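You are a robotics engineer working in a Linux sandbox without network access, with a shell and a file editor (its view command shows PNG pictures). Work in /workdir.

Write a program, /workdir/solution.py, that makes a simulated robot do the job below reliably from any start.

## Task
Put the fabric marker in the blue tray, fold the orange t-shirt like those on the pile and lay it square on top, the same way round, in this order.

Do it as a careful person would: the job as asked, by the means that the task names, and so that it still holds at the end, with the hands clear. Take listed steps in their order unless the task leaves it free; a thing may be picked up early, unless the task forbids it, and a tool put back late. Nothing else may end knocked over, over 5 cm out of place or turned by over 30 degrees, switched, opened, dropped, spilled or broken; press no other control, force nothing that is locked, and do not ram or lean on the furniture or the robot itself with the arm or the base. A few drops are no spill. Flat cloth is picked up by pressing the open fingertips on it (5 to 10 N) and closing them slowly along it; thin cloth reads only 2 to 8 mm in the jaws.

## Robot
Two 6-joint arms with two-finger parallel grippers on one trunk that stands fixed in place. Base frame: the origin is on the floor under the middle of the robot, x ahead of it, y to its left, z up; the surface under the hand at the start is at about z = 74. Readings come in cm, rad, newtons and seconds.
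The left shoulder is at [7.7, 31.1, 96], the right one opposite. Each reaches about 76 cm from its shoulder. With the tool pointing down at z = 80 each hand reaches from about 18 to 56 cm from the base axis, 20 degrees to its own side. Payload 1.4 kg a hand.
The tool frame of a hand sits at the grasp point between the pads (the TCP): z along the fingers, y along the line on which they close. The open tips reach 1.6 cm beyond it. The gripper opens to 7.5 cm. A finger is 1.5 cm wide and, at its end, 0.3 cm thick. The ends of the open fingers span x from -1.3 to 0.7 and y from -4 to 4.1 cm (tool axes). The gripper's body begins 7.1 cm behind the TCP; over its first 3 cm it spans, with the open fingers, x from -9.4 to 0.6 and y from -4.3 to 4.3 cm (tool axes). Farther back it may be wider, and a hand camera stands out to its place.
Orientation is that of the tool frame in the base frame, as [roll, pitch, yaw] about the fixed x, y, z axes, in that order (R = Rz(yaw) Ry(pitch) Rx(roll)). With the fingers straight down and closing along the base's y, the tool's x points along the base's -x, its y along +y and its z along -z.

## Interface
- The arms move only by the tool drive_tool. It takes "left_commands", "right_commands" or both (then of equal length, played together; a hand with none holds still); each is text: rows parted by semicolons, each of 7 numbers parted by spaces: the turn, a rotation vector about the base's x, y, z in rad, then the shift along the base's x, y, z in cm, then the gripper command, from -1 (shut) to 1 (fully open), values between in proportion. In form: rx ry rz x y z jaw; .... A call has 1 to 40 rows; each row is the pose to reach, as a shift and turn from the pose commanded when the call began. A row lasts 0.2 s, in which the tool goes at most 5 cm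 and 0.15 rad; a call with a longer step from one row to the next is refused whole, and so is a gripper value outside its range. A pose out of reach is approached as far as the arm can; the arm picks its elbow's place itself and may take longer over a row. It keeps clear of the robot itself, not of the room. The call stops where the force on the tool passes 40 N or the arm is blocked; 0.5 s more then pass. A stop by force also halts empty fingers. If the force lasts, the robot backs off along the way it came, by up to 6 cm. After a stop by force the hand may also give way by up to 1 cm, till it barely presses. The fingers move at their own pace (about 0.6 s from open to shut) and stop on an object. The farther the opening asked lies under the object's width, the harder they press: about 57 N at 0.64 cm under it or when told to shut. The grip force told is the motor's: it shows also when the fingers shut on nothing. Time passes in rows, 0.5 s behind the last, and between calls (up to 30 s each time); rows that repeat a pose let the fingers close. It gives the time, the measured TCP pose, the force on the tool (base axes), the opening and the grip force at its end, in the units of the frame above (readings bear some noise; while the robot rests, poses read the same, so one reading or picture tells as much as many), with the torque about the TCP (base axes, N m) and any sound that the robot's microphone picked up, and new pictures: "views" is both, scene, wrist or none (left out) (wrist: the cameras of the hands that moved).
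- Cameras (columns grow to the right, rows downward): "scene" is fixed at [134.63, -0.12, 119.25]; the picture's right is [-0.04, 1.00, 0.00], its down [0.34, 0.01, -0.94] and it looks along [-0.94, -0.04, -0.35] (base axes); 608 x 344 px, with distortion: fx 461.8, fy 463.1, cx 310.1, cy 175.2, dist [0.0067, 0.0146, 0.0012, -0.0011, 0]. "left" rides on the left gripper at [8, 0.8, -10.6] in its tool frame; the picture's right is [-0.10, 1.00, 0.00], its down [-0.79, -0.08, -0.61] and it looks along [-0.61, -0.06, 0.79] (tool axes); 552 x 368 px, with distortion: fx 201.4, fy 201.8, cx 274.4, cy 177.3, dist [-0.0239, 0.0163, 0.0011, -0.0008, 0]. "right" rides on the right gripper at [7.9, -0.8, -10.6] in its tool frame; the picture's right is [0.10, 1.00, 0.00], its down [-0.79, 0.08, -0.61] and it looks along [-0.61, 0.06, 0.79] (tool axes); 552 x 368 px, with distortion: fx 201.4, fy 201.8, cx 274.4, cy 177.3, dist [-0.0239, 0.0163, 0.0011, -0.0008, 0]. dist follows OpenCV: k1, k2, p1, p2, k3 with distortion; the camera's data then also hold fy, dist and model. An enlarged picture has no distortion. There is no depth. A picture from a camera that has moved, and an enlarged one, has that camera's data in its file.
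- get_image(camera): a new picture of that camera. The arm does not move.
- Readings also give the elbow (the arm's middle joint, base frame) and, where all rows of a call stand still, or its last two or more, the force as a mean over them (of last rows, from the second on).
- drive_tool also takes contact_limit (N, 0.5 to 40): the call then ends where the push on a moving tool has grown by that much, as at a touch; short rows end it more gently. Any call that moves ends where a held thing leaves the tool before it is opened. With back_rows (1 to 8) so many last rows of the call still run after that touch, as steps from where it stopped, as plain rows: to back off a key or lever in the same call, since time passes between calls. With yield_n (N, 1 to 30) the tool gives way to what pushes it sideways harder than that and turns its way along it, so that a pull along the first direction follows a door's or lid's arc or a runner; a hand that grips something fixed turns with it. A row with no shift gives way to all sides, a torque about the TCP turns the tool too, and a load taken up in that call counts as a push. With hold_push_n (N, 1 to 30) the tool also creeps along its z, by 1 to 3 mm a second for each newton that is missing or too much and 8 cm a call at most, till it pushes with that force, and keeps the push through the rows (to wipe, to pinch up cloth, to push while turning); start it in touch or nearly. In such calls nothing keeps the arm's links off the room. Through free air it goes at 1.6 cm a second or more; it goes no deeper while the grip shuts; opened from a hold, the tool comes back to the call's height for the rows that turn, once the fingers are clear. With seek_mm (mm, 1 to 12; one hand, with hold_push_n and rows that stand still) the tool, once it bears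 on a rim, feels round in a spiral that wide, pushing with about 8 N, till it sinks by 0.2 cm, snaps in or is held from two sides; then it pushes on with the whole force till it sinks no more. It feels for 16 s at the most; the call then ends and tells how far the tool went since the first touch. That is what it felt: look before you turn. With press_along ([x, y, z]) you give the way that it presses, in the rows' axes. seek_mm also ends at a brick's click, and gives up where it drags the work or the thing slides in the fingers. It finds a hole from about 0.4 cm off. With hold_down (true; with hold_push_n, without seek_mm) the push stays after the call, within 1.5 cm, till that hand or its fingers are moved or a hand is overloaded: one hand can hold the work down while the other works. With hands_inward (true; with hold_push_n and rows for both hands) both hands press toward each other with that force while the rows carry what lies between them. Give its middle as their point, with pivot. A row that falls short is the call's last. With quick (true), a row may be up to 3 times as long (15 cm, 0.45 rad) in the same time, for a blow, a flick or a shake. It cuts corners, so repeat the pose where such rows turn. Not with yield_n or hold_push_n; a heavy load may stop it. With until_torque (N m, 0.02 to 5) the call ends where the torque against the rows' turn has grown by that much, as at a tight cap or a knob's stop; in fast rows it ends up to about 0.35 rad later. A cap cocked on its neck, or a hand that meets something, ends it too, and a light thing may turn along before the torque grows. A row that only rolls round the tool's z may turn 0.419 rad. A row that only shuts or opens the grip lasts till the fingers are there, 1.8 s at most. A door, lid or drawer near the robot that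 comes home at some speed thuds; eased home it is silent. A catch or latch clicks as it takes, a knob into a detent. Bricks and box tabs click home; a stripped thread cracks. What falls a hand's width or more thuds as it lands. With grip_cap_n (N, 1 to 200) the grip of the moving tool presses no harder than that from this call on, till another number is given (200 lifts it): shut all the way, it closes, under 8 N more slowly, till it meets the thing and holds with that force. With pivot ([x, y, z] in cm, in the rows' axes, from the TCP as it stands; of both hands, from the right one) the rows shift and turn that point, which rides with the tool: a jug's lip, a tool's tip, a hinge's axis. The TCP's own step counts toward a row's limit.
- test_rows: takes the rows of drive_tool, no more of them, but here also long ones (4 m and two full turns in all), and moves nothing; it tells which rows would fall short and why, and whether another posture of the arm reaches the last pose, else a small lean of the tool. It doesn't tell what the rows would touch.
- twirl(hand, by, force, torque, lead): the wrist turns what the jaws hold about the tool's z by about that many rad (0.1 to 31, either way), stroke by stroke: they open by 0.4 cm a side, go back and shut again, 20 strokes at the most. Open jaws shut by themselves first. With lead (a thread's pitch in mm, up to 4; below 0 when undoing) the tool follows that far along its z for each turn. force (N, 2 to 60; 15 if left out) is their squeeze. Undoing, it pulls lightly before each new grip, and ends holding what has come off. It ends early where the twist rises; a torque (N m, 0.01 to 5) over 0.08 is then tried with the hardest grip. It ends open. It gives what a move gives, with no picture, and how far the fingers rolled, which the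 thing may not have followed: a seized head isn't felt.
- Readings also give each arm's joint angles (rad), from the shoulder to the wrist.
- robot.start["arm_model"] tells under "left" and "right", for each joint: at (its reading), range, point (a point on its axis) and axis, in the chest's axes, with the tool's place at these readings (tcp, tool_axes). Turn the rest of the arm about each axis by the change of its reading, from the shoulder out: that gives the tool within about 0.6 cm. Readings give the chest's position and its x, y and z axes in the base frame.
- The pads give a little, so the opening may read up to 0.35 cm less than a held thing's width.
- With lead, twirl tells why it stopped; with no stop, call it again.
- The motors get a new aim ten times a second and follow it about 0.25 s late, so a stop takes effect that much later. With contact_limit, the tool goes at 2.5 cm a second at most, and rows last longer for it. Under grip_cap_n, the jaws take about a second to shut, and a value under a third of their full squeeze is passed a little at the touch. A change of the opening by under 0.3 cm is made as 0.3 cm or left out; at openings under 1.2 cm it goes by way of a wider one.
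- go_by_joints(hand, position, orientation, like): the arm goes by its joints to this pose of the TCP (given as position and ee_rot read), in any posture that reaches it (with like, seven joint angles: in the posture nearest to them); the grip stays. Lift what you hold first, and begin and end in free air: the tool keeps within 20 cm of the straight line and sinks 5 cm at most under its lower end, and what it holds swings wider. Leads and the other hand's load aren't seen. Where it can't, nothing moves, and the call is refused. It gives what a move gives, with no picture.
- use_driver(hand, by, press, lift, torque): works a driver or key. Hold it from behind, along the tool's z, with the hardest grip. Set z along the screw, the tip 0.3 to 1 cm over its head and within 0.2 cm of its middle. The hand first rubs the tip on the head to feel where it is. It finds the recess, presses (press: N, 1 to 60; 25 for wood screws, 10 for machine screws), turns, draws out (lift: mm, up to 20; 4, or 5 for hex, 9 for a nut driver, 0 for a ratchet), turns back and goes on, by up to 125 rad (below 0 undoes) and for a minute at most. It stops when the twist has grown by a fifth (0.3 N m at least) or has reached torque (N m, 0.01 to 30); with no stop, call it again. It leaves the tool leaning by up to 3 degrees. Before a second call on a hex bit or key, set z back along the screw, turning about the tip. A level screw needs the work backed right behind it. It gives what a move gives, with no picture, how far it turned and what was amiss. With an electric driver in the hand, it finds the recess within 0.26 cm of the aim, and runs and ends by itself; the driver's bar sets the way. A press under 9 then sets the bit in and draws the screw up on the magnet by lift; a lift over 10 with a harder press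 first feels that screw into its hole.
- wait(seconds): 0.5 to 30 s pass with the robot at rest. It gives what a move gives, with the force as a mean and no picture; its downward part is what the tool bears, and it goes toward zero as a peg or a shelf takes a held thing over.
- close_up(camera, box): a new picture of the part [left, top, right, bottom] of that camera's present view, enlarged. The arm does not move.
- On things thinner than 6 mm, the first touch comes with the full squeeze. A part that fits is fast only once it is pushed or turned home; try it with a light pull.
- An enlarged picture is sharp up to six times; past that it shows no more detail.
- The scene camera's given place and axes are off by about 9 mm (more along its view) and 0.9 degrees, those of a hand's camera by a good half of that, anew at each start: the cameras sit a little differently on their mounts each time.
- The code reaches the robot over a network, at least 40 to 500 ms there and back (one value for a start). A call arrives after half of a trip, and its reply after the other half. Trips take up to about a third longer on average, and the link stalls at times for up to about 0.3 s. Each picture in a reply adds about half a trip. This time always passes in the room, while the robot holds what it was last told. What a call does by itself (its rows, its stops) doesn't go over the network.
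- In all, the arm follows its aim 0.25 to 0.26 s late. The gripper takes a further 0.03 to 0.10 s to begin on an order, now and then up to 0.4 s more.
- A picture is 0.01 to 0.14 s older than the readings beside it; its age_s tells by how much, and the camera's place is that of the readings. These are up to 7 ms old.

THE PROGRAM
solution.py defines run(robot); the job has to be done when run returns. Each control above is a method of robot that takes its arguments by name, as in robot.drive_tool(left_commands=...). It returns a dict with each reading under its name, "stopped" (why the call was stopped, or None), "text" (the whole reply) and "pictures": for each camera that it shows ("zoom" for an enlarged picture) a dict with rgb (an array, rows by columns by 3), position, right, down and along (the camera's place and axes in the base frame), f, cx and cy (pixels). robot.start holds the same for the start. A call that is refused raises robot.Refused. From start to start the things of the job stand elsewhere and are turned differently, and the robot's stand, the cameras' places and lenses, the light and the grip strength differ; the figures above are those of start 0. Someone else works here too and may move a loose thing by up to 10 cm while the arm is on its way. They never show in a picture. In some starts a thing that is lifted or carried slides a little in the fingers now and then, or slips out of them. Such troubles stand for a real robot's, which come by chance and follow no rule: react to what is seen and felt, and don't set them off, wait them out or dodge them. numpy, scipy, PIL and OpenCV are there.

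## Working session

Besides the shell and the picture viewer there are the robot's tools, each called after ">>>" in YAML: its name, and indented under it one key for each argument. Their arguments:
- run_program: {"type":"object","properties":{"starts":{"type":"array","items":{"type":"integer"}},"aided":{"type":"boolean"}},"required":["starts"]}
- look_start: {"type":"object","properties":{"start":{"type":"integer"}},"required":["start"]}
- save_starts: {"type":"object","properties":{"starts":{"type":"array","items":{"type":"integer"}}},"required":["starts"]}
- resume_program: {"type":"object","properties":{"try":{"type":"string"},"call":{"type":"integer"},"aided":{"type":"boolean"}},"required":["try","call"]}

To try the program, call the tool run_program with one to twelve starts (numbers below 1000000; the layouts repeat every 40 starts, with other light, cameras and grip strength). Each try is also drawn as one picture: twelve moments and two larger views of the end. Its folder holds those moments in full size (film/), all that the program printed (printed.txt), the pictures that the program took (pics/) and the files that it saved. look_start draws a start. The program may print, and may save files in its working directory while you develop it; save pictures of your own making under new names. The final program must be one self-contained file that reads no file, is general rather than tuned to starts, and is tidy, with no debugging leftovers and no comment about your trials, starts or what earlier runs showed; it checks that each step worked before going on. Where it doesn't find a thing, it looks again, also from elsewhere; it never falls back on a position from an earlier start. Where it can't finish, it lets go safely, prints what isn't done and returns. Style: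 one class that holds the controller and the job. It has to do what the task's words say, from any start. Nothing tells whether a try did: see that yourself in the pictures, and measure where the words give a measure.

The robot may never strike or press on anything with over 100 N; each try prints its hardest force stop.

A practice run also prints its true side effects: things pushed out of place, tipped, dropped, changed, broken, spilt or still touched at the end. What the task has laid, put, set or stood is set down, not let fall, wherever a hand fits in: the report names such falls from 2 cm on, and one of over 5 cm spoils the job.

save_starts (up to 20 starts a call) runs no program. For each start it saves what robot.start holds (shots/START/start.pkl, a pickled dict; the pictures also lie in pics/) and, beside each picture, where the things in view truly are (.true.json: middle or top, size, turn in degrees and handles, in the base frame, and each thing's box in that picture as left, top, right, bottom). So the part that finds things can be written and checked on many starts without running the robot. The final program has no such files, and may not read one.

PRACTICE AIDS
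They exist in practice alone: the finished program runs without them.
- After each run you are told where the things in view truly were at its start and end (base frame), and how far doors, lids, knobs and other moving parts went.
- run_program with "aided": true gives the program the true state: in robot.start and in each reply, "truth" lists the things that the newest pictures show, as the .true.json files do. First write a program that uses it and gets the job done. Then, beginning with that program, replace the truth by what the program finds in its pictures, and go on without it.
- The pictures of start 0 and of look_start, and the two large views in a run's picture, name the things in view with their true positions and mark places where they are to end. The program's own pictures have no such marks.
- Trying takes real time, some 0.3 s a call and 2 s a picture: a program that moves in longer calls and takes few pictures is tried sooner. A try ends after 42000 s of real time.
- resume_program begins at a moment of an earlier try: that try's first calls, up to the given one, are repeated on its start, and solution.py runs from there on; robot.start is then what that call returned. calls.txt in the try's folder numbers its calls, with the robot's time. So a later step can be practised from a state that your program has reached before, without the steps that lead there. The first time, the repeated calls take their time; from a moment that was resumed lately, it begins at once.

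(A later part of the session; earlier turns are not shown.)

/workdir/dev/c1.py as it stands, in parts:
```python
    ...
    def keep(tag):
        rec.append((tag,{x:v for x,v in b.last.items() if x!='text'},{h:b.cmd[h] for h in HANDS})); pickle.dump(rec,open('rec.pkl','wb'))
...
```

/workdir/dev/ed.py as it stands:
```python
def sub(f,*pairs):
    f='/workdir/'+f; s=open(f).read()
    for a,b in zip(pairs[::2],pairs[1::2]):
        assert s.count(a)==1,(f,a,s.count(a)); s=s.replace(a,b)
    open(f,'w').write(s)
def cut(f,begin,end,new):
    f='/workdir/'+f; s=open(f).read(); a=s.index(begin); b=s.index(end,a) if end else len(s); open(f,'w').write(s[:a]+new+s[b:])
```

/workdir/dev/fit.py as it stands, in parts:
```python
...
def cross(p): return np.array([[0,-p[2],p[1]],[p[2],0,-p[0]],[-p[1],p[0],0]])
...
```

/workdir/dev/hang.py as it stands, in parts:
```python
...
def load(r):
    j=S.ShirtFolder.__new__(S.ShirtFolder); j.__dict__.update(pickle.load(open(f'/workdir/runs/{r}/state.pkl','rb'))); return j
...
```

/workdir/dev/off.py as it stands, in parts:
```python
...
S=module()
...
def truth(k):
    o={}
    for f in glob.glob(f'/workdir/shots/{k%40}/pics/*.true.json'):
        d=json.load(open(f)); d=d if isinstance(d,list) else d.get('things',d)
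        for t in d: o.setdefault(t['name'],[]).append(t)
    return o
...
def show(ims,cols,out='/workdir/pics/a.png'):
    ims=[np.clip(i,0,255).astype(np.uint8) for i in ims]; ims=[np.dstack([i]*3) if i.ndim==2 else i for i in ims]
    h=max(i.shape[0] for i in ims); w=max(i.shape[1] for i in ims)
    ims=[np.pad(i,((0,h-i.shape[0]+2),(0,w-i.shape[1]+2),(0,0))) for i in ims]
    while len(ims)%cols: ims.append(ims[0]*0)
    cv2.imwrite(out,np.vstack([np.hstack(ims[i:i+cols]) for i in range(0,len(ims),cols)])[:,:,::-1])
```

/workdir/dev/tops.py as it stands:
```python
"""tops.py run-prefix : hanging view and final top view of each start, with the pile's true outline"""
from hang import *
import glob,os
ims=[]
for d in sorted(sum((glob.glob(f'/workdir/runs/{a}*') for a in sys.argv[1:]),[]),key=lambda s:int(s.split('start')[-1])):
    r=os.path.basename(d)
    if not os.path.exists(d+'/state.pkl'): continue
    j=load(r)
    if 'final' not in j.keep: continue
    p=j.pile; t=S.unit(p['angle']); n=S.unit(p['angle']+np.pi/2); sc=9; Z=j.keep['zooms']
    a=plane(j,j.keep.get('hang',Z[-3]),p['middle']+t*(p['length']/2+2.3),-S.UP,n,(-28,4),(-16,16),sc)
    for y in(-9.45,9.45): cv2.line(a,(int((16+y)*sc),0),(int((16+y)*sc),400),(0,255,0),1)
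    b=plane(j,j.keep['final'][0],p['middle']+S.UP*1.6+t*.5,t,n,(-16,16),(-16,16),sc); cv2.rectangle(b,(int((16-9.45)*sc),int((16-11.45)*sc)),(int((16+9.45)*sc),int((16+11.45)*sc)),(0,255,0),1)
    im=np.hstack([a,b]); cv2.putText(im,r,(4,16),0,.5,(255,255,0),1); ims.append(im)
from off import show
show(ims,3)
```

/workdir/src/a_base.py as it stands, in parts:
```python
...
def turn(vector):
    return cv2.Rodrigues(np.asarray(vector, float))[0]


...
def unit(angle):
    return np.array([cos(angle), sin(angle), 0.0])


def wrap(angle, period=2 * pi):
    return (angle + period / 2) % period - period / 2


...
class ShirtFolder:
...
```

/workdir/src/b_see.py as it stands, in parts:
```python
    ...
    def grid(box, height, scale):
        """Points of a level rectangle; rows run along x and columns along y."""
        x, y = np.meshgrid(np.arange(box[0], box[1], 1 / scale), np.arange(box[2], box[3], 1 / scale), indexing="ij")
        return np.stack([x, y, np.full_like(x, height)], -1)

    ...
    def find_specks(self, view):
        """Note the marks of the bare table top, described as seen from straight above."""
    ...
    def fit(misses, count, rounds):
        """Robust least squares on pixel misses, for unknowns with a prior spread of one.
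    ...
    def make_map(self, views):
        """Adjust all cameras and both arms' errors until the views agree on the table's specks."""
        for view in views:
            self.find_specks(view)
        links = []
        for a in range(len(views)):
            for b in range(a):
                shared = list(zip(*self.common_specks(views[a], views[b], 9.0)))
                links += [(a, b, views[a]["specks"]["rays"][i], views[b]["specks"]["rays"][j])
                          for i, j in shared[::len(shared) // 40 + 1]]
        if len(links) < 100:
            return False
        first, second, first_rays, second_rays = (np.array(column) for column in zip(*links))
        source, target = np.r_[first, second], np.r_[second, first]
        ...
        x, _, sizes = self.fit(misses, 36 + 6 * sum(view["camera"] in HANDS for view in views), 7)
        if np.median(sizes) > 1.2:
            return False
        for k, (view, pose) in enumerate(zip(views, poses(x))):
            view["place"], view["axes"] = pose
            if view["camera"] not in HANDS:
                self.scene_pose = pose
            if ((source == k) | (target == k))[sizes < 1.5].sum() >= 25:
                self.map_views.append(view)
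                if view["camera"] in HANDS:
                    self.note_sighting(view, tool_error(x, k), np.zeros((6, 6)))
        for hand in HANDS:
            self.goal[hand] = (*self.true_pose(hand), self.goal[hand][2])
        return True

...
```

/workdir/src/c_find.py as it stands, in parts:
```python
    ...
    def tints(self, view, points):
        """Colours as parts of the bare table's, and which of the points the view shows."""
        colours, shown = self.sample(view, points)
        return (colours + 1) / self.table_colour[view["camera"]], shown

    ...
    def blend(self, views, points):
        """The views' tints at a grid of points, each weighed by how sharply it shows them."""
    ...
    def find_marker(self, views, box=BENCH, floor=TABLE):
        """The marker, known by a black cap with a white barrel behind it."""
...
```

```bash
cd /workdir/dev; python3 - <<'E'
from ed import *
sub('src/b_see.py','''                self.map_views.append(view)
''','''                self.find_specks(view)
                self.map_views.append(view)
''')
E
cat > m6.py <<'E'
from hang import *
from off import truth
import glob,os
R=S.MARKER_RADIUS
def feats(j,view,m):
    a=S.unit(m['angle']); J=m['middle']+S.UP*R-a*(6.8-4.7); b=np.cross(a,view['place']-J); b/=np.linalg.norm(b); f=np.cross(b,a)
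    def st(s0,s1,*offs,lift=None):
        P=np.array([[J+a*s+b*o+f*(max(0,R*R-o*o)**.5 if lift is None else lift) for s in np.linspace(s0,s1,2+int(abs(s1-s0)))] for o in offs])
        t,sh=j.tints(view,P); t=np.log(t+.1); t[~sh]=np.nan; return t
    lo=lambda t:np.nanmean(t.min(2)); hi=lambda t:np.nanmean(t.max(2))
    B=st(.6,8.4,-.5,0,.5); C=st(-3.8,-.6,-.5,.5); sg=np.sign(a@(view['place']-J))
    dist=lambda t:np.nanmean(abs(t-np.nanmean(C,axis=(0,1))).max(2))
    return [lo(B),hi(B)-lo(B),hi(C),hi(C)-lo(C),np.nanmax(C.max(2).mean(0))-hi(C),lo(B)-np.nanmin(B.min(2).mean(0)),lo(B)-max(lo(st(.6,8.4,o)) for o in(-1.15,1.15)),lo(B)-lo(st(.6,8.4,-1.15,1.15)),min(dist(st(-3.8,-.6,o)) for o in(-1.7,1.7)),dist(st(-6.2,-5.6,-.4,.4,lift=sg*R)),m['score']]
out=[]
import warnings; warnings.simplefilter('ignore')
for d in sorted(glob.glob('/workdir/runs/01[69]*')):
    r=os.path.basename(d)
    if not os.path.exists(d+'/state.pkl'): continue
    j=load(r); k=int(r.split('start')[1]); T=truth(k); M=T['fabric marker'][0]; Y=T['blue tray'][0]['top']
    if 'survey' not in j.keep: continue
    for v in j.keep['survey']+j.keep['looks']+j.keep['zooms'][2:]:
        got=[]; fit=S.ShirtFolder.fit_marker
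        j.fit_marker=lambda view,cap:(got.append(fit(j,view,cap)),got[-1])[1]
        j.find_marker([v])
        for m in filter(None,got):
            p=m['middle']; true=(p[1]>22 and p[1]<48 and p[0]>22 and (abs(S.wrap(m['angle']-np.radians(M['yaw']),np.pi))<.2 or abs(m['angle']%6.283-4.3)<.3 and p[0]<33)) or (np.hypot(*(p-Y)[:2])<4.5 and abs(S.wrap(m['angle']-np.radians(T['blue tray'][0]['yaw']),np.pi))<.3)
            out.append((true,r,v['camera'],p[:2].round(1),round(m['angle'],2),feats(j,v,m)))
pickle.dump(out,open('/tmp/feats.pkl','wb'))
N='B Bchroma C Cchroma Cuneven Buneven outl1 outl2 alone beyond score'.split()
for t in(True,False):
    F=np.array([o[5] for o in out if o[0]==t]); print(t,len(F))
    for n,c in zip(N,F.T): print('  %-8s'%n,np.nanpercentile(c,[0,1,5,25,50,75,95,99,100]).round(2),np.isnan(c).sum())
E
time python3 m6.py
```

```text
True 379
  B        [-0.61 -0.42 -0.12  0.05  0.14  0.21  0.3   0.36  0.45] 0
  Bchroma  [0.01 0.01 0.01 0.02 0.02 0.04 0.08 0.12 0.27] 0
  C        [-1.48 -1.4  -1.29 -1.11 -1.01 -0.92 -0.8  -0.71 -0.61] 0
  Cchroma  [0.01 0.02 0.02 0.03 0.05 0.08 0.22 0.28 0.36] 0
  Cuneven  [-0.04  0.01  0.02  0.03  0.06  0.11  0.19  0.25  0.66] 0
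  Buneven  [-0.15  0.02  0.03  0.06  0.08  0.1   0.17  0.3   0.64] 0
  outl1    [-0.07 -0.03  0.07  0.21  0.33  0.51  1.25  1.41  1.51] 0
  outl2    [0.18 0.25 0.31 0.41 0.47 0.65 1.35 1.48 1.55] 0
  alone    [0.3  0.35 0.5  0.65 0.83 0.93 1.13 1.19 1.27] 0
  beyond   [0.31 0.41 0.6  0.86 1.03 1.12 1.24 1.34 1.42] 12
  score    [0.69 0.88 0.96 1.09 1.19 1.3  1.4  1.45 1.48] 0
False 755
  B        [-1.05 -0.58 -0.42 -0.18 -0.02  0.12  0.21  0.26  0.33] 0
  Bchroma  [0.   0.01 0.01 0.02 0.04 0.07 0.23 0.33 0.35] 0
  C        [-1.94 -1.71 -1.39 -1.06 -0.9  -0.73 -0.53 -0.44 -0.4 ] 0
  Cchroma  [0.02 0.02 0.03 0.05 0.16 0.36 0.69 0.83 0.9 ] 0
  Cuneven  [0.   0.02 0.03 0.11 0.19 0.31 0.53 0.63 0.8 ] 0
  Buneven  [-0.13  0.03  0.05  0.17  0.31  0.48  0.85  0.99  1.54] 1
  outl1    [-0.45 -0.3  -0.17 -0.05  0.01  0.07  0.23  0.31  1.31] 0
  outl2    [0.06 0.06 0.07 0.1  0.17 0.29 0.52 0.69 1.5 ] 0
  alone    [0.16 0.17 0.2  0.29 0.38 0.52 0.77 1.07 1.23] 0
  beyond   [0.01 0.03 0.05 0.14 0.32 0.58 1.1  1.34 1.58] 53
  score    [0.4  0.42 0.46 0.61 0.75 0.94 1.17 1.31 1.61] 0
real	4m18.641s
user	4m10.258s
sys	0m9.705s
```

```bash
cd /workdir/dev; cat > m7.py <<'E'
import pickle,numpy as np
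np.set_printoptions(precision=2,suppress=True,linewidth=200)
out=pickle.load(open('/tmp/feats.pkl','rb'))
def ok(f):
    B,Bc,C,Cc,Cu,Bu,o1,o2,al,be,s=f
    return Bc<.2 and Cc<.35 and Cu<.3 and Bu<.35 and o1>-.05 and o2>.22 and al>.33 and not be<.35 and B-C>.7
for t in(True,False):
    l=[o for o in out if o[0]==t and ok(o[5])!=t]; print(t,len(l))
    for o in l: print('  ',o[1],o[2],o[3],o[4],np.array(o[5]))
E
python3 m7.py
```

```text
True 13
   016_start1 scene [ 60.7 -34.6] 1.64 [-0.1   0.06 -0.79  0.3   0.08  0.35  0.99  1.12  0.35  0.34  1.22]
   016_start11 scene [ 53.1 -34. ] 1.37 [-0.53  0.27 -1.41  0.21  0.29  0.53  0.56  0.82  0.38  0.62  1.38]
   019_start13 right [31.4 29.3] 4.32 [ 0.1   0.04 -0.83  0.07  0.07  0.06  0.42  0.44  0.63  0.32  0.99]
   019_start14 right [50.7 28.6] 5.58 [ 0.14  0.08 -0.88  0.04  0.1   0.06 -0.05  0.19  1.05  0.74  0.79]
   019_start14 left [50.3 28.9] 5.6 [ 0.    0.07 -1.16  0.04  0.07  0.15 -0.07  0.18  1.12  0.48  0.89]
   019_start14 right [ 57.5 -35.1] 1.98 [ 0.23  0.02 -0.86  0.2   0.66  0.1   0.65  0.95  0.44  0.55  1.29]
   019_start15 left [ 60.9 -41.9] 4.34 [-0.08  0.09 -1.1   0.18  0.02  0.16  1.11  1.17  0.32  0.9   1.2 ]
   019_start15 left [ 60.7 -41.6] 4.39 [-0.14  0.09 -1.23  0.28  0.03  0.17  1.09  1.09  0.32  0.94  1.2 ]
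   019_start15 scene [ 59.4 -43.3] 0.99 [-0.54  0.11 -1.15  0.05  0.23  0.64  0.44  0.59  0.46  0.62  0.94]
   019_start15 scene [ 56.1 -40. ] 4.39 [-0.61  0.04 -1.15  0.05  0.11  0.19 -0.    0.26  0.45  0.4   0.69]
   019_start15 scene [ 60.3 -41.4] 4.34 [-0.27  0.05 -1.1   0.15  0.03  0.54  0.73  0.84  0.71  0.81  1.29]
   019_start16 right [48.4 37.2] 2.54 [-0.11  0.01 -1.06  0.06  0.08  0.03 -0.05  0.2   1.01  1.16  0.76]
   019_start8 scene [ 51.8 -38.2] 4.62 [-0.29  0.26 -0.79  0.36  0.09  0.26  0.73  0.92  0.3   0.31  1.14]
False 13
   016_start10 right [48.2 39.9] 3.1 [ 0.12  0.02 -0.88  0.1   0.17  0.04  0.03  0.23  1.06  1.18  0.78]
   016_start11 right [ 46.1 -23.6] 1.98 [ 0.21  0.01 -0.84  0.3   0.12  0.24  0.27  0.3   0.75  0.52  0.8 ]
   019_start14 scene [ 53.8 -34.4] 2.43 [ 0.14  0.03 -1.25  0.22  0.16  0.11  1.31  1.5   0.54  0.98  1.46]
   019_start15 scene [ 66.4 -48.1] 1.57 [ 0.04  0.03 -0.95  0.05  0.05  0.31  0.01  0.23  0.46  0.47  0.88]
   019_start15 scene [ 66.4 -48.4] 1.58 [ 0.05  0.03 -0.93  0.06  0.04  0.25  0.03  0.23  0.36  0.43  0.82]
   019_start18 scene [ 29.7 -50.5] 0.77 [ 0.22  0.02 -0.64  0.14  0.14  0.17 -0.    0.4   0.34  0.51  0.94]
   019_start18 scene [ 29.3 -50.6] 0.72 [ 0.25  0.01 -0.63  0.13  0.14  0.09  0.01  0.55  0.34  0.51  1.06]
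   019_start18 scene [ 29.2 -50.6] 0.76 [ 0.22  0.02 -0.66  0.13  0.14  0.17  0.03  0.55  0.35  0.51  1.08]
   019_start19 scene [ 33.7 -49.1] 0.99 [ 0.17  0.05 -0.69  0.21  0.24  0.28 -0.04  0.44  0.54  0.51  1.07]
   019_start19 scene [ 33.8 -49. ] 0.99 [ 0.18  0.05 -0.69  0.21  0.11  0.28 -0.03  0.48  0.51   nan  1.11]
   019_start19 scene [ 34.  -48.9] 0.97 [ 0.15  0.03 -0.68  0.2   0.18  0.28 -0.03  0.61  0.48  0.49  1.24]
   019_start19 scene [ 34.  -48.9] 0.95 [ 0.19  0.04 -0.86  0.23  0.21  0.26 -0.03  0.46  0.64  0.56  1.24]
   019_start8 scene [28.4 25.3] 3.93 [ 0.08  0.02 -0.99  0.04  0.23  0.16  0.19  0.32  1.06   nan  0.96]
```

```bash
cd /workdir; for k in 0 7 8 13 15 17 18 19 20; do echo "== $k $(head -1 runs/019_start$k/out.txt)"; grep -E "^pinch|edges|> shirt" runs/019_start$k/out.txt | tail -n +2 | sed -e 's/real=[0-9]* //' -e "s/'hem'.*'length'/len/" | awk '!/^pinch:9(75|82|85)/' | cut -c1-230; done; grep -n "def pinch" -A16 solution.py | cut -c1-60 | head -20
```

```text
== 0 layout 0 {}
pinch:980 t=97.9 | l [60.3 10.5 76.4] d[-0.2 -0.1 -0.1] a0 w3.20 Fz-0 | r [22. 8. 77.1] d[-0. -0. 0.1] a0 w3.17 Fz0
pinch:988 t=103.7 | l [60.5 10.5 75.1] d[ 0. -0.1 0. ] a1 w0.26 Fz-0 | r [22.1 8.4 75.5] d[ 0.1 0.4 -0.1] a1 w0.23 Fz0
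  > shirt {len: 43.39, 'width': 18.4, 'likeness': 0.6899999976158142, 'off_middle': 0.5}
  > edges [(2, -10.3, 10.0), (10, -8.5, 9.0), (21, -9.0, 9.1), (30, -9.2, 9.1), (38, -8.5, 9.0)]
pinch:980 t=128.2 | l [38.5 7.9 76.8] d[-0.3 0.1 -0.1] a1 w5.02 Fz1 | r [46.7 -0.5 77.1] d[0.1 0.1 0.2] a1 w4.98 Fz1
pinch:988 t=138.9 | l [39. 7.7 75.5] d[ 0.2 -0.2 0. ] a1 w0.63 Fz-2 | r [46.4 -0.5 75.3] d[-0.2 0.1 -0.2] a1 w0.40 Fz0
== 7 layout 7 {'inset': 2.8, 'w2': 4.4}
pinch:980 t=103.1 | l [58.2 10.4 76.3] d[-0.3 -0.1 -0.1] a0 w3.20 Fz1 | r [21.3 8. 77. ] d[0.1 0.3 0. ] a1 w3.20 Fz0
pinch:988 t=109.6 | l [58.4 10.4 75.1] d[-0.1 -0.1 0. ] a0 w0.30 Fz0 | r [20.9 7.4 75.3] d[-0.2 -0.4 -0.3] a1 w0.24 Fz-1
  > shirt {len: 43.79, 'width': 18.93, 'likeness': 0.75, 'off_middle': 0.25}
  > edges [(2, -8.8, 11.4), (10, -9.4, 9.2), (21, -9.4, 9.4), (30, -9.1, 9.1), (38, -8.6, 9.1)]
pinch:980 t=134.5 | l [38.1 7.6 76.8] d[-0.1 -0.1 -0.1] a0 w4.40 Fz0 | r [46.9 -2. 75.5] d[-0.4 -0.3 -1.4] a1 w4.40 Fz0
pinch:988 t=145.6 | l [37.9 7.9 75.3] d[-0.3 0.2 -0.2] a1 w4.43 Fz-0 | r [47.3 -1.8 75.4] d[-0. -0.1 -0.1] a0 w4.37 Fz-1
pinch:991 t=147.2 | l [37.5 8.3 76.6] d[-0.7 0.6 -0.8] a2 w4.44 Fz-1 | r [46.9 -2. 76.3] d[-0.4 -0.3 -1.1] a1 w4.37 Fz-1
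pinch:980 t=148.7 | l [37.7 8.1 76.3] d[-0.5 0.4 -0.6] a2 w5.14 Fz0 | r [47.1 -2. 76.1] d[-0.2 -0.3 -0.8] a1 w5.07 Fz0
pinch:988 t=160.0 | l [38.1 7.8 75.5] d[-0.1 0.1 -0. ] a2 w0.64 Fz-1 | r [47.4 -1.7 75.7] d[0. 0. 0.2] a1 w0.64 Fz-1
== 8 layout 8 {'pr': 0.3}
pinch:980 t=95.0 | l [59.2 10.2 76.6] d[-0.1 -0.1 0.2] a0 w3.19 Fz1 | r [20.7 7.7 77. ] d[ 0. 0.1 -0.1] a0 w3.19 Fz0
pinch:988 t=101.2 | l [59.2 10.3 75.3] d[-0.1 0. 0.3] a1 w0.29 Fz-0 | r [20.5 7.4 75.6] d[-0.3 -0.2 -0. ] a1 w0.22 Fz0
  > shirt {len: 43.29, 'width': 18.32, 'likeness': 0.8100000023841858, 'off_middle': 0.25}
  > edges [(2, -9.2, 9.8), (10, -8.7, 8.6), (21, -9.1, 9.0), (30, -8.8, 9.1), (38, -7.9, 8.8)]
pinch:980 t=121.9 | l [39. 7.3 76.9] d[-0.2 -0.2 0. ] a0 w5.02 Fz1 | r [46.9 -1.3 76.9] d[-0.1 -0.3 0. ] a0 w5.04 Fz1
pinch:988 t=127.9 | l [39.6 7.5 75.4] d[ 0.3 -0. -0.1] a1 w0.60 Fz0 | r [46.6 -0.8 75.3] d[-0.3 0.2 -0.2] a1 w0.50 Fz-1
== 13 layout 13 {'inset': 2.8, 'w2': 4.4}
pinch:980 t=112.0 | l [58.4 10.7 76.6] d[-0.1 -0.1 0.1] a0 w3.20 Fz1 | r [20.3 7.9 77.2] d[-0. 0.1 0.2] a1 w3.20 Fz1
pinch:988 t=118.6 | l [58.4 11.1 74.9] d[-0.1 0.3 -0.2] a1 w0.32 Fz-1 | r [20.1 7.8 75.6] d[-0.2 0. 0. ] a1 w0.24 Fz-0
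  > shirt {len: 43.71, 'width': 18.56, 'likeness': 0.8600000143051147, 'off_middle': 0.0}
  > edges [(2, -9.4, 10.2), (10, -9.3, 9.0), (21, -9.1, 8.4), (30, -8.9, 9.0), (38, -8.5, 9.4)]
pinch:980 t=143.1 | l [38.8 7.1 77. ] d[ 0. -0. 0.1] a0 w4.40 Fz1 | r [46.6 -1.9 76.5] d[-0.3 -0.2 -0.4] a1 w4.44 Fz-0
pinch:988 t=154.3 | l [38.7 7. 75.2] d[-0.2 -0. -0.3] a0 w0.72 Fz-1 | r [46.7 -1.5 75.7] d[-0.1 0.2 0.2] a1 w0.80 Fz-1
== 15 layout 15 {}
  > shirt {len: 44.08, 'half_span': 25.49}
  > shirt {len: 44.05, 'half_span': 25.6}
  > shirt {len: 44.03, 'half_span': 25.6}
pinch:980 t=170.6 | l [62.4 10.2 78.9] d[ 1.4 -0.6 2.4] a8 w3.24 Fz2 | r [22.5 8.2 77.1] d[0.1 0.1 0.1] a0 w3.20 Fz1
pinch:988 t=177.1 | l [60.4 11. 74.7] d[-0.6 0.2 -0.3] a2 w0.32 Fz2 | r [22.3 8.1 75.3] d[-0.2 -0. -0.3] a1 w0.28 Fz-1
  > shirt {len: 43.05, 'width': 19.15, 'likeness': 0.8100000023841858, 'off_middle': 0.0}
  > edges [(2, -9.5, 9.7), (10, -9.0, 9.3), (21, -9.4, 9.5), (30, -9.7, 9.3), (38, -9.2, 9.4)]
pinch:980 t=199.9 | l [40. 8.6 76.9] d[-0. -0. 0.] a0 w4.99 Fz1 | r [47.3 -1.2 76.6] d[-0.6 -0.4 -0.3] a1 w4.99 Fz0
pinch:988 t=215.4 | l [40.1 8.6 75.3] d[ 0. 0. -0.2] a1 w0.51 Fz-1 | r [48.2 -0.4 75.1] d[ 0.2 0.4 -0.4] a1 w0.62 Fz-0
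== 17 layout 17 {'pr': 0.3}
pinch:980 t=85.9 | l [58.9 10.8 76.6] d[-0.1 0. 0.2] a0 w3.22 Fz1 | r [20.3 8.4 77.3] d[0.3 0.3 0.3] a1 w3.16 Fz0
pinch:988 t=91.5 | l [58.9 10.9 74.8] d[-0.1 0.2 -0.3] a0 w0.25 Fz1 | r [19.4 7.9 75.6] d[-0.5 -0.2 0. ] a1 w0.21 Fz2
  > shirt {len: 43.9, 'width': 18.47, 'likeness': 0.5799999833106995, 'off_middle': -0.25}
  > edges [(2, -9.0, 10.2), (10, -9.0, 8.9), (21, -9.2, 9.1), (30, -9.0, 9.1), (38, -8.1, 7.0)]
pinch:980 t=113.4 | l [39.9 8. 77.1] d[ 0.1 -0.1 0.2] a0 w5.00 Fz1 | r [46.9 -1.1 75.6] d[-0.5 -0.4 -1.3] a2 w5.00 Fz-0
pinch:988 t=124.1 | l [39.3 8.4 75. ] d[-0.5 0.3 -0.5] a1 w4.98 Fz0 | r [47.4 -0.7 75.3] d[-0.1 0. -0.2] a0 w5.01 Fz2
pinch:991 t=125.4 | l [39. 8.5 76.6] d[-0.8 0.4 -0.8] a2 w4.98 Fz-2 | r [47.3 -1. 76.7] d[-0.2 -0.3 -0.7] a1 w5.03 Fz-2
pinch:980 t=126.2 | l [39.4 8.4 76.5] d[-0.4 0.3 -0.4] a2 w5.68 Fz1 | r [47.1 -1. 75.9] d[-0.4 -0.3 -1. ] a1 w5.73 Fz-0
pinch:988 t=136.9 | l [39.7 8.2 75.4] d[-0.1 0.1 -0.1] a2 w0.63 Fz-2 | r [47.6 -0.6 75.7] d[0.1 0.1 0.2] a1 w0.64 Fz-1
== 18 layout 18 {}
pinch:980 t=136.9 | l [58.8 10.7 76.5] d[-0.2 -0. 0.1] a0 w3.22 Fz1 | r [21.1 8.2 77.2] d[0. 0.1 0.1] a1 w3.15 Fz1
pinch:988 t=143.4 | l [59.1 10.7 75.4] d[ 0.1 -0. 0.4] a0 w0.30 Fz1 | r [20.6 7.8 75.1] d[-0.4 -0.3 -0.5] a1 w0.21 Fz0
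  > shirt {len: 42.78, 'width': 19.32, 'likeness': 0.5600000023841858, 'off_middle': 0.75}
  > edges [(2, -6.2, 8.8), (10, -6.9, 8.6), (21, -9.8, 9.1), (30, -9.5, 9.8), (38, -8.9, 10.4)]
pinch:980 t=168.1 | l [39.8 7.7 76.9] d[-0.1 0. 0. ] a0 w4.99 Fz1 | r [47.2 -1.9 76.2] d[-0.4 -0.1 -0.7] a1 w5.01 Fz0
pinch:988 t=184.6 | l [39.8 7.6 75.4] d[-0.1 -0.1 -0.1] a0 w0.44 Fz-1 | r [47.8 -1.7 75.4] d[ 0.2 0. -0.1] a1 w0.30 Fz-0
pinch:991 t=186.5 | r [47.8 -1.7 77.6] d[0.2 0.1 0.2] a0 w4.97 Fz-1
pinch:980 t=187.5 | r [47.9 -1.6 77.2] d[0.2 0.1 0.3] a0 w5.66 Fz-0
pinch:988 t=199.5 | l [39.9 7.5 75.5] d[ 0. -0.2 -0. ] a0 w0.44 Fz-2 | r [47.6 -1.5 75.4] d[-0. 0.3 -0.1] a0 w0.41 Fz-0
pinch:991 t=201.3 | r [47.6 -1.5 77.3] d[-0. 0.2 -0.1] a0 w5.68 Fz-1
pinch:980 t=202.4 | r [47.4 -1.6 76.7] d[-0.2 0.1 -0.2] a1 w6.39 Fz0
pinch:988 t=209.8 | l [39.9 7.4 75.6] d[ 0.1 -0.2 0.1] a0 w0.44 Fz-1 | r [47.6 -1.8 75. ] d[ 0. -0.1 -0.5] a1 w0.46 Fz-1
== 19 layout 19 {'inset': 2.8, 'w2': 4.4}
pinch:980 t=101.2 | l [59.3 10.1 76.4] d[-0.2 -0.1 -0. ] a0 w3.19 Fz1 | r [20.9 7.9 77. ] d[-0.1 0.1 0. ] a0 w3.15 Fz0
pinch:988 t=116.7 | l [59.5 10.1 74.9] d[-0. -0.1 -0.1] a0 w0.27 Fz-1 | r [21.1 7.8 75.4] d[-0. 0.1 -0.2] a1 w0.21 Fz0
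  > shirt {len: 43.06, 'width': 18.25, 'likeness': 0.4399999976158142, 'off_middle': 0.25}
  > edges [(2, -7.6, 8.7), (10, -8.5, 8.7), (21, -9.1, 9.0), (30, -9.2, 9.1), (38, -8.1, 8.7)]
pinch:980 t=138.8 | l [39.6 8.6 76.8] d[-0.2 0.1 -0.1] a0 w4.43 Fz1 | r [47.8 -1.2 77. ] d[-0.2 -0.2 0.1] a1 w4.37 Fz0
pinch:988 t=145.2 | l [39.7 8.3 75.3] d[-0. -0.1 -0.2] a0 w0.29 Fz-2 | r [48. -0.7 75.6] d[0.1 0.2 0.1] a1 w0.36 Fz-0
pinch:991 t=151.3 | l [40.1 8.2 77.5] d[ 0.4 -0.3 0.1] a0 w4.45 Fz0 | r [47.9 -0.7 76.7] d[ 0. 0.3 -0.7] a1 w4.35 Fz-1
pinch:980 t=152.2 | l [40.4 8. 77.4] d[ 0.6 -0.5 0.5] a1 w5.15 Fz1 | r [47.5 -0.9 75.9] d[-0.4 -0. -1. ] a1 w5.05 Fz-0
pinch:988 t=163.2 | l [39.3 8.8 75.2] d[-0.5 0.3 -0.3] a1 w0.40 Fz-2 | r [47.9 -0.7 75.5] d[-0. 0.2 0. ] a1 w0.57 Fz-0
pinch:991 t=169.2 | l [39.4 8.8 77.1] d[-0.4 0.3 -0.3] a0 w5.11 Fz-1
pinch:980 t=170.1 | l [39.5 8.7 76.7] d[-0.3 0.2 -0.2] a0 w5.81 Fz2
pinch:988 t=176.4 | l [39.5 8.5 75.2] d[-0.2 -0. -0.3] a0 w0.38 Fz-1 | r [48. -0.7 75.7] d[0.1 0.2 0.2] a1 w0.57 Fz-1
pinch:991 t=182.5 | l [39.8 8.5 77.3] d[ 0.1 -0. -0.1] a0 w5.83 Fz-1
pinch:980 t=183.5 | l [40. 8.3 77.1] d[ 0.3 -0.2 0.2] a1 w6.54 Fz0
pinch:988 t=189.4 | l [39.4 9.1 75. ] d[-0.3 0.6 -0.5] a1 w0.42 Fz-1 | r [48.1 -0.7 75.9] d[0.2 0.3 0.4] a0 w0.57 Fz-1
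== 20 layout 20 {'pr': 0.3}
pinch:980 t=105.5 | l [59.4 10.3 76.6] d[-0.1 -0.2 0.2] a0 w3.24 Fz1 | r [20.7 8.1 77.1] d[0. 0.2 0.1] a1 w3.15 Fz1
pinch:988 t=112.2 | l [59.5 10.6 75.2] d[0. 0.1 0.2] a0 w0.27 Fz0 | r [20.3 7.5 75.3] d[-0.5 -0.4 -0.3] a1 w0.21 Fz-1
  > shirt {len: 43.54, 'width': 18.68, 'likeness': 0.7699999809265137, 'off_middle': 0.75}
  > edges [(2, -9.0, 9.6), (10, -8.6, 9.0), (21, -9.6, 9.3), (30, -9.2, 9.3), (38, -8.4, 9.3)]
pinch:980 t=138.1 | l [38.8 7.7 76.9] d[-0.1 0. 0. ] a0 w5.01 Fz1 | r [47. -1.6 76.5] d[-0.1 -0.1 -0.4] a1 w5.01 Fz1
pinch:988 t=150.6 | l [39. 7.5 75.6] d[ 0.1 -0.1 0.1] a1 w0.51 Fz-2 | r [47.2 -1.4 75.8] d[0. 0.1 0.3] a1 w0.54 Fz-0
975:    def pinch(self, grips, width, push, least):
976-        """Press the open fingertips on the cloth at eac
977-        till each holds at least that thickness."""
978-        todo = list(grips)
979-        for _ in range(4):
980-            self.must_move(2.5, **{hand: [(grips[hand][0
981-            self.settle(*todo)
982-            rows = ([(height, width, 0.0) for height in 
983-                    + [(0.0, width, push * part) for par
984-                    + [(-0.06 * k, width * max(0, 1 - k 
985-            if self.move(1.2, [row[2] for row in rows], 
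986-                    hand: [(grips[hand][0] + UP * height
987-                todo = [hand for hand in todo if self.op
988-            self.must_move(1.2, **{hand: [(grips[hand][0
989-            if not todo:
990-                return
991-            self.must_move(2.0, **{hand: [(None, None, w
```

```bash
cd /workdir/dev; python3 tops.py 019
```

```text
(no output)
```

View /workdir/pics/a.png

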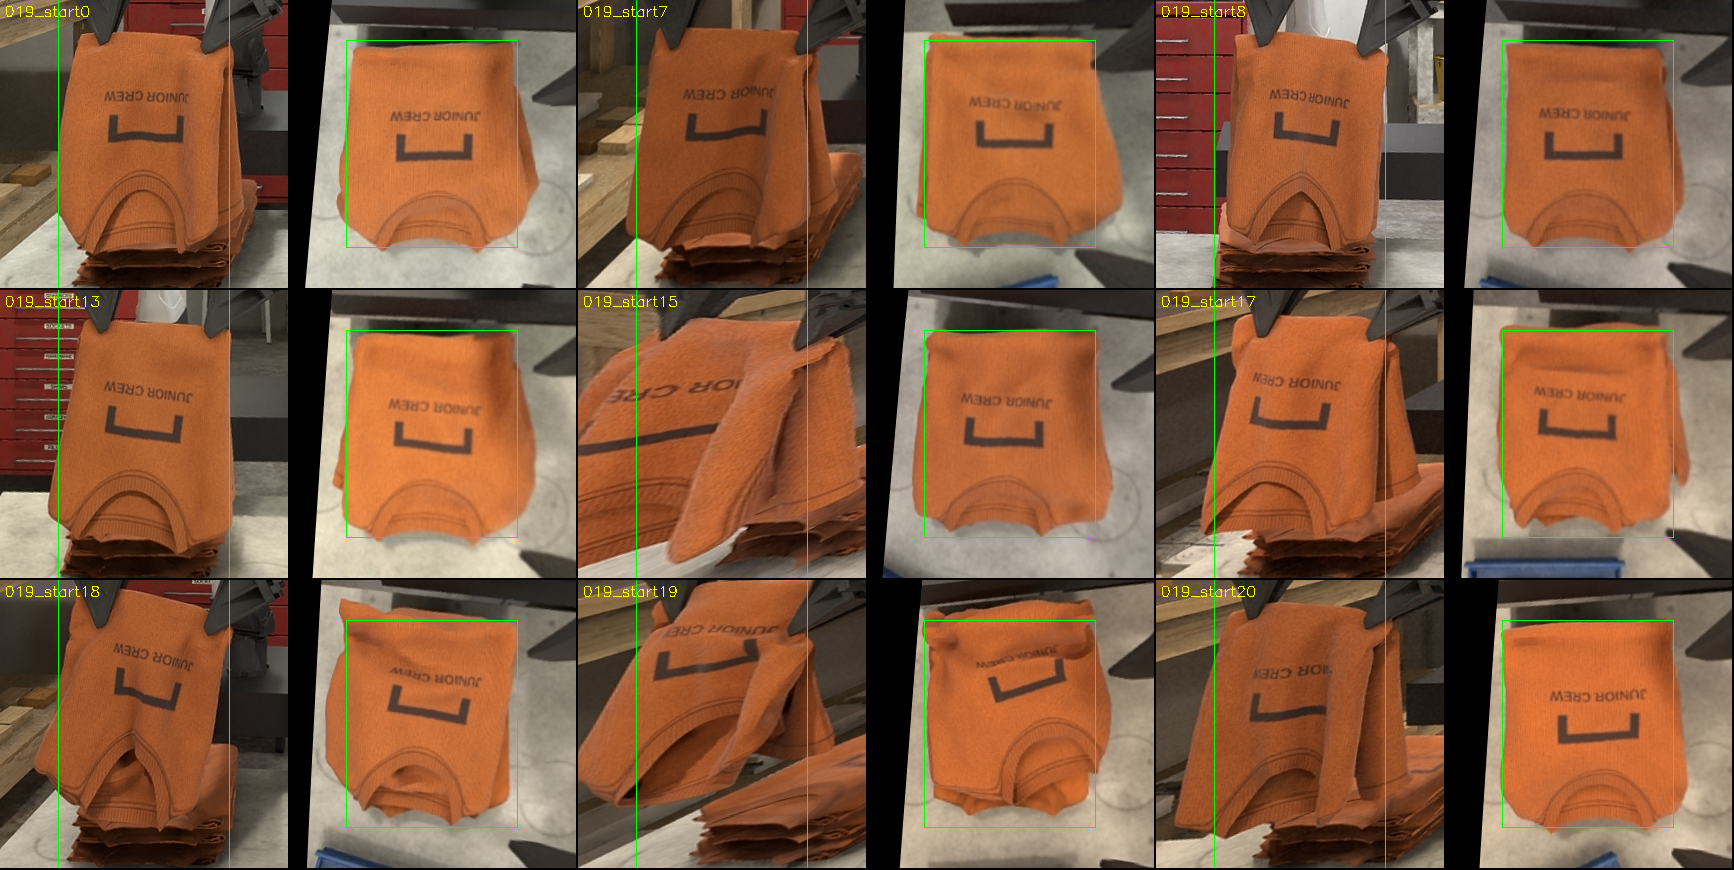

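```bash
cd /workdir; for k in 0 7 8 13 15 17 18 19 20; do echo "== $k $(head -1 runs/019_start$k/out.txt)"; grep -E "^pinch:985" runs/019_start$k/out.txt | sed -e 's/real=[0-9]* //' | cut -c1-420; done; grep -n "drive_tool" runs/019_start8/calls.txt | tail -16 | cut -c1-200
```

```text
== 0 layout 0 {}
pinch:985 t=102.5 | l [60.5 10.4 74.6] d[ 0. -0.2 0.5] a1 w0.26 Fz11 | r [22.3 8.4 75.2] d[0.3 0.4 0.5] a1 w0.23 Fz11
pinch:985 t=137.7 | l [38.9 7.6 74.8] d[ 0.1 -0.2 0.2] a1 w0.63 Fz13 | r [46.4 -0.5 74.7] d[-0.2 0. 0.2] a0 w0.43 Fz13
== 7 layout 7 {'inset': 2.8, 'w2': 4.4}
pinch:985 t=108.3 | l [58.5 10.5 74.4] d[ 0. -0. 0.3] a0 w0.30 Fz10 | r [20.9 7.4 74.7] d[-0.3 -0.4 0.1] a1 w0.25 Fz11
pinch:985 t=144.1 | l [38.6 7.3 75.4] d[0. 0. 0.] a0 w0.84 Fz-0 | r [47.1 -1.6 75.1] d[0. 0. 0.] a0 w0.87 Fz0 STOP stopped in row 14 (left hand): the held ..stopped in row 14 (left hand): the held thing left the tool; the commanded pose is now the measured one[]
pinch:985 t=158.8 | l [38.1 7.7 74.7] d[-0.1 -0. 0.1] a2 w0.65 Fz15 | r [47.3 -1.8 74.5] d[-0. -0. -0.] a1 w0.64 Fz12
== 8 layout 8 {'pr': 0.3}
pinch:985 t=100.1 | l [59.3 10.3 74.4] d[0. 0. 0.3] a0 w0.29 Fz11 | r [20.5 7.5 75.2] d[-0.3 -0. 0.5] a0 w0.22 Fz11
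pinch:985 t=126.8 | l [39.5 7.7 74.8] d[0.3 0.2 0.2] a0 w0.62 Fz11 | r [46.5 -0.9 74.7] d[-0.4 0.2 0.1] a1 w0.53 Fz12
== 13 layout 13 {'inset': 2.8, 'w2': 4.4}
pinch:985 t=117.4 | l [58.4 10.9 74.3] d[-0.1 0.1 0.2] a0 w0.32 Fz11 | r [20.2 7.7 75.1] d[-0.1 -0. 0.4] a0 w0.28 Fz10
pinch:985 t=153.1 | l [38.5 7. 74.6] d[-0.3 -0. 0.1] a0 w0.72 Fz13 | r [46.7 -1.7 74.5] d[-0.2 0.1 -0. ] a1 w0.84 Fz10
== 15 layout 15 {}
pinch:985 t=176.0 | l [60.4 11. 74.6] d[-0.6 0.2 0.5] a2 w0.32 Fz14 | r [22.4 8.2 74.8] d[-0. 0. 0.1] a1 w0.28 Fz10
pinch:985 t=214.4 | l [40.2 8.7 74.7] d[0.2 0.1 0.1] a1 w0.51 Fz12 | r [48.4 -0.4 74.7] d[0.5 0.3 0.1] a0 w0.62 Fz10
== 17 layout 17 {'pr': 0.3}
pinch:985 t=90.4 | l [58.9 10.7 74.1] d[-0.1 -0.1 0.1] a0 w0.27 Fz14 | r [19.6 7.8 75.2] d[-0.3 -0.2 0.5] a0 w0.21 Fz13
pinch:985 t=122.8 | l [40.2 7.8 75.2] d[0. 0. 0.] a0 w0.92 Fz-0 | r [47.8 -0.5 75.2] d[0. 0. 0.] a0 w1.02 Fz1 STOP stopped in row 14 (right hand): the held..stopped in row 14 (right hand): the held thing left the tool; the commanded pose is now the measured one[]
pinch:985 t=135.8 | l [39.5 8.1 74.4] d[-0.3 -0. -0.1] a2 w0.64 Fz14 | r [47.9 -0.3 74.8] d[0.4 0.3 0.3] a0 w0.64 Fz12
== 18 layout 18 {}
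pinch:985 t=142.1 | l [59.2 10.6 74.7] d[ 0.2 -0.1 0.6] a0 w0.30 Fz10 | r [20.7 7.9 74.6] d[-0.3 -0.2 -0.1] a0 w0.21 Fz11
pinch:985 t=183.1 | l [39.9 7.6 74.7] d[ 0. -0.1 0.2] a0 w0.46 Fz13 | r [47.6 -1.8 74.1] d[-0. -0.1 -0.4] a1 w0.30 Fz8
pinch:985 t=198.2 | r [47.6 -1.6 74.1] d[-0.1 0.1 -0.4] a0 w0.41 Fz10
pinch:985 t=208.5 | r [47.8 -1.7 74.1] d[ 0.1 0. -0.4] a0 w0.46 Fz10
== 19 layout 19 {'inset': 2.8, 'w2': 4.4}
pinch:985 t=115.6 | l [59.6 10.1 74.4] d[ 0.1 -0.2 0.3] a0 w0.27 Fz9 | r [21.3 7.9 74.9] d[0.2 0.1 0.2] a0 w0.21 Fz9
pinch:985 t=144.2 | l [39.5 8.5 74.5] d[-0.3 0. -0.1] a1 w0.30 Fz9 | r [47.9 -0.7 74.3] d[ 0. 0.2 -0.2] a0 w0.36 Fz10
pinch:985 t=162.2 | l [39.2 8.7 74.4] d[-0.5 0.2 -0.1] a0 w0.40 Fz14 | r [48. -1. 74.4] d[ 0.1 -0. -0.2] a1 w0.59 Fz8
pinch:985 t=175.4 | l [39.5 8.7 74.4] d[-0.2 0.2 -0.1] a0 w0.40 Fz14
pinch:985 t=188.4 | l [39.5 9. 74.4] d[-0.2 0.5 -0.1] a1 w0.44 Fz16
== 20 layout 20 {'pr': 0.3}
pinch:985 t=110.8 | l [59.6 10.5 74.4] d[ 0.1 -0. 0.3] a0 w0.27 Fz11 | r [20.4 7.6 74.8] d[-0.3 -0.3 0.1] a0 w0.21 Fz10
pinch:985 t=148.8 | l [39. 7.5 74.7] d[ 0.1 -0.2 0.2] a0 w0.51 Fz12 | r [46.7 -1.7 74.3] d[-0.5 -0.2 -0.3] a1 w0.60 Fz10
72:72 114.0 s drive_tool
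73:73 117.8 s drive_tool
77:77 120.7 s drive_tool
78:78 121.9 s drive_tool
79:79 126.8 s drive_tool
80:80 127.9 s drive_tool
81:81 130.8 s drive_tool
82:82 134.9 s drive_tool
84:84 138.5 s drive_tool
86:86 139.6 s drive_tool
87:87 140.9 s drive_tool
88:88 143.3 s drive_tool
89:89 148.0 s drive_tool
90:90 149.3 s drive_tool
92:92 154.8 s drive_tool
94:94 157.7 s drive_tool
```

```bash
cd /workdir/dev; python3 -c "
from off import *
T=truth(8)
for k,v in T.items():
    print(k,len(v)); 
    for x in v[:3 if 'fold' in k else 1]: print('   ',x)
"; ls ../runs | cut -c1-3 | sort | uniq -c | tr '\n' ' '; cat > st.py <<'E'
"""st.py run-prefix : the strips from above"""
from hang import *
import glob,os
from off import show
ims=[]
for d in sorted(sum((glob.glob(f'/workdir/runs/{a}*') for a in sys.argv[1:]),[]),key=lambda s:int(s.split('start')[-1])):
    r=os.path.basename(d)
    if not os.path.exists(d+'/state.pkl'): continue
    j=load(r)
    if 'strip' not in j.keep: continue
    s=j.keep['strip']; L=j.keep['looks']; V=j.keep.get('stripviews') or (L[-4:-2] if 'final' in j.keep else L[-2:])
    g=j.grid((-3,48,-14,14),0.3,8.)@S.turn(S.UP*s['angle']).T+s['hem']
    im=np.clip(j.blend(V,g)[0]*140,0,255).astype(np.uint8).copy(); cv2.putText(im,r[9:],(4,16),0,.5,(255,255,0),1); ims.append(im)
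show(ims,6)
E
python3 st.py 019
```

```text
fabric marker 3
    {'name': 'fabric marker', 'centre': [53.9, 35.7, 74.8], 'size': [13.6, 2.0, 1.7], 'yaw': -42.0, 'tilt': 0, 'foot_top_z': [74.0, 75.7], 'box': [420, 210, 435, 229]}
blue tray 6
    {'name': 'blue tray', 'top': [55.3, -37.1, 74.4], 'size': [17.0, 7.0], 'yaw': -104.0}
orange t-shirt 3
    {'name': 'orange t-shirt', 'centre': [42.8, 1.0, 74.2], 'corners': [[52.5, 27.0, 74.3], [18.5, 16.0, 74.2], [20.9, -17.2, 74.2], [56.0, -23.3, 74.3]], 'top_z': 74.8, 'own_corners': [[18.5, 16.0, 74.2], [20.9, -17.2, 74.2], [56.0, -23.3, 74.3], [52.5, 27.0, 74.3]], 'lies_open': 1.0, 'neck': [63.1, 2.5, 74.2], 'box': [213, 196, 398, 252]}
folded orange t-shirt 9
    {'name': 'folded orange t-shirt', 'centre': [30.1, -33.3, 79.2], 'size': [18.9, 22.9, 2.1], 'yaw': -87.0, 'tilt': 0, 'foot_top_z': [78.2, 80.2], 'box': [132, 192, 205, 221]}
    {'name': 'folded orange t-shirt', 'centre': [30.2, -33.0, 77.1], 'size': [18.9, 22.9, 2.1], 'yaw': -86.0, 'tilt': 0, 'foot_top_z': [75.8, 78.3], 'box': [134, 209, 206, 228]}
    {'name': 'folded orange t-shirt', 'centre': [30.9, -33.8, 75.0], 'size': [18.9, 22.9, 2.1], 'yaw': -89.0, 'tilt': 0, 'foot_top_z': [73.8, 76.2], 'box': [131, 219, 203, 236]}
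      1 002       1 004       1 005       2 006       4 007       1 008       4 009       3 010       1 011       8 012       5 013      12 014      12 015      12 016       1 017       2 018      12 019 
```

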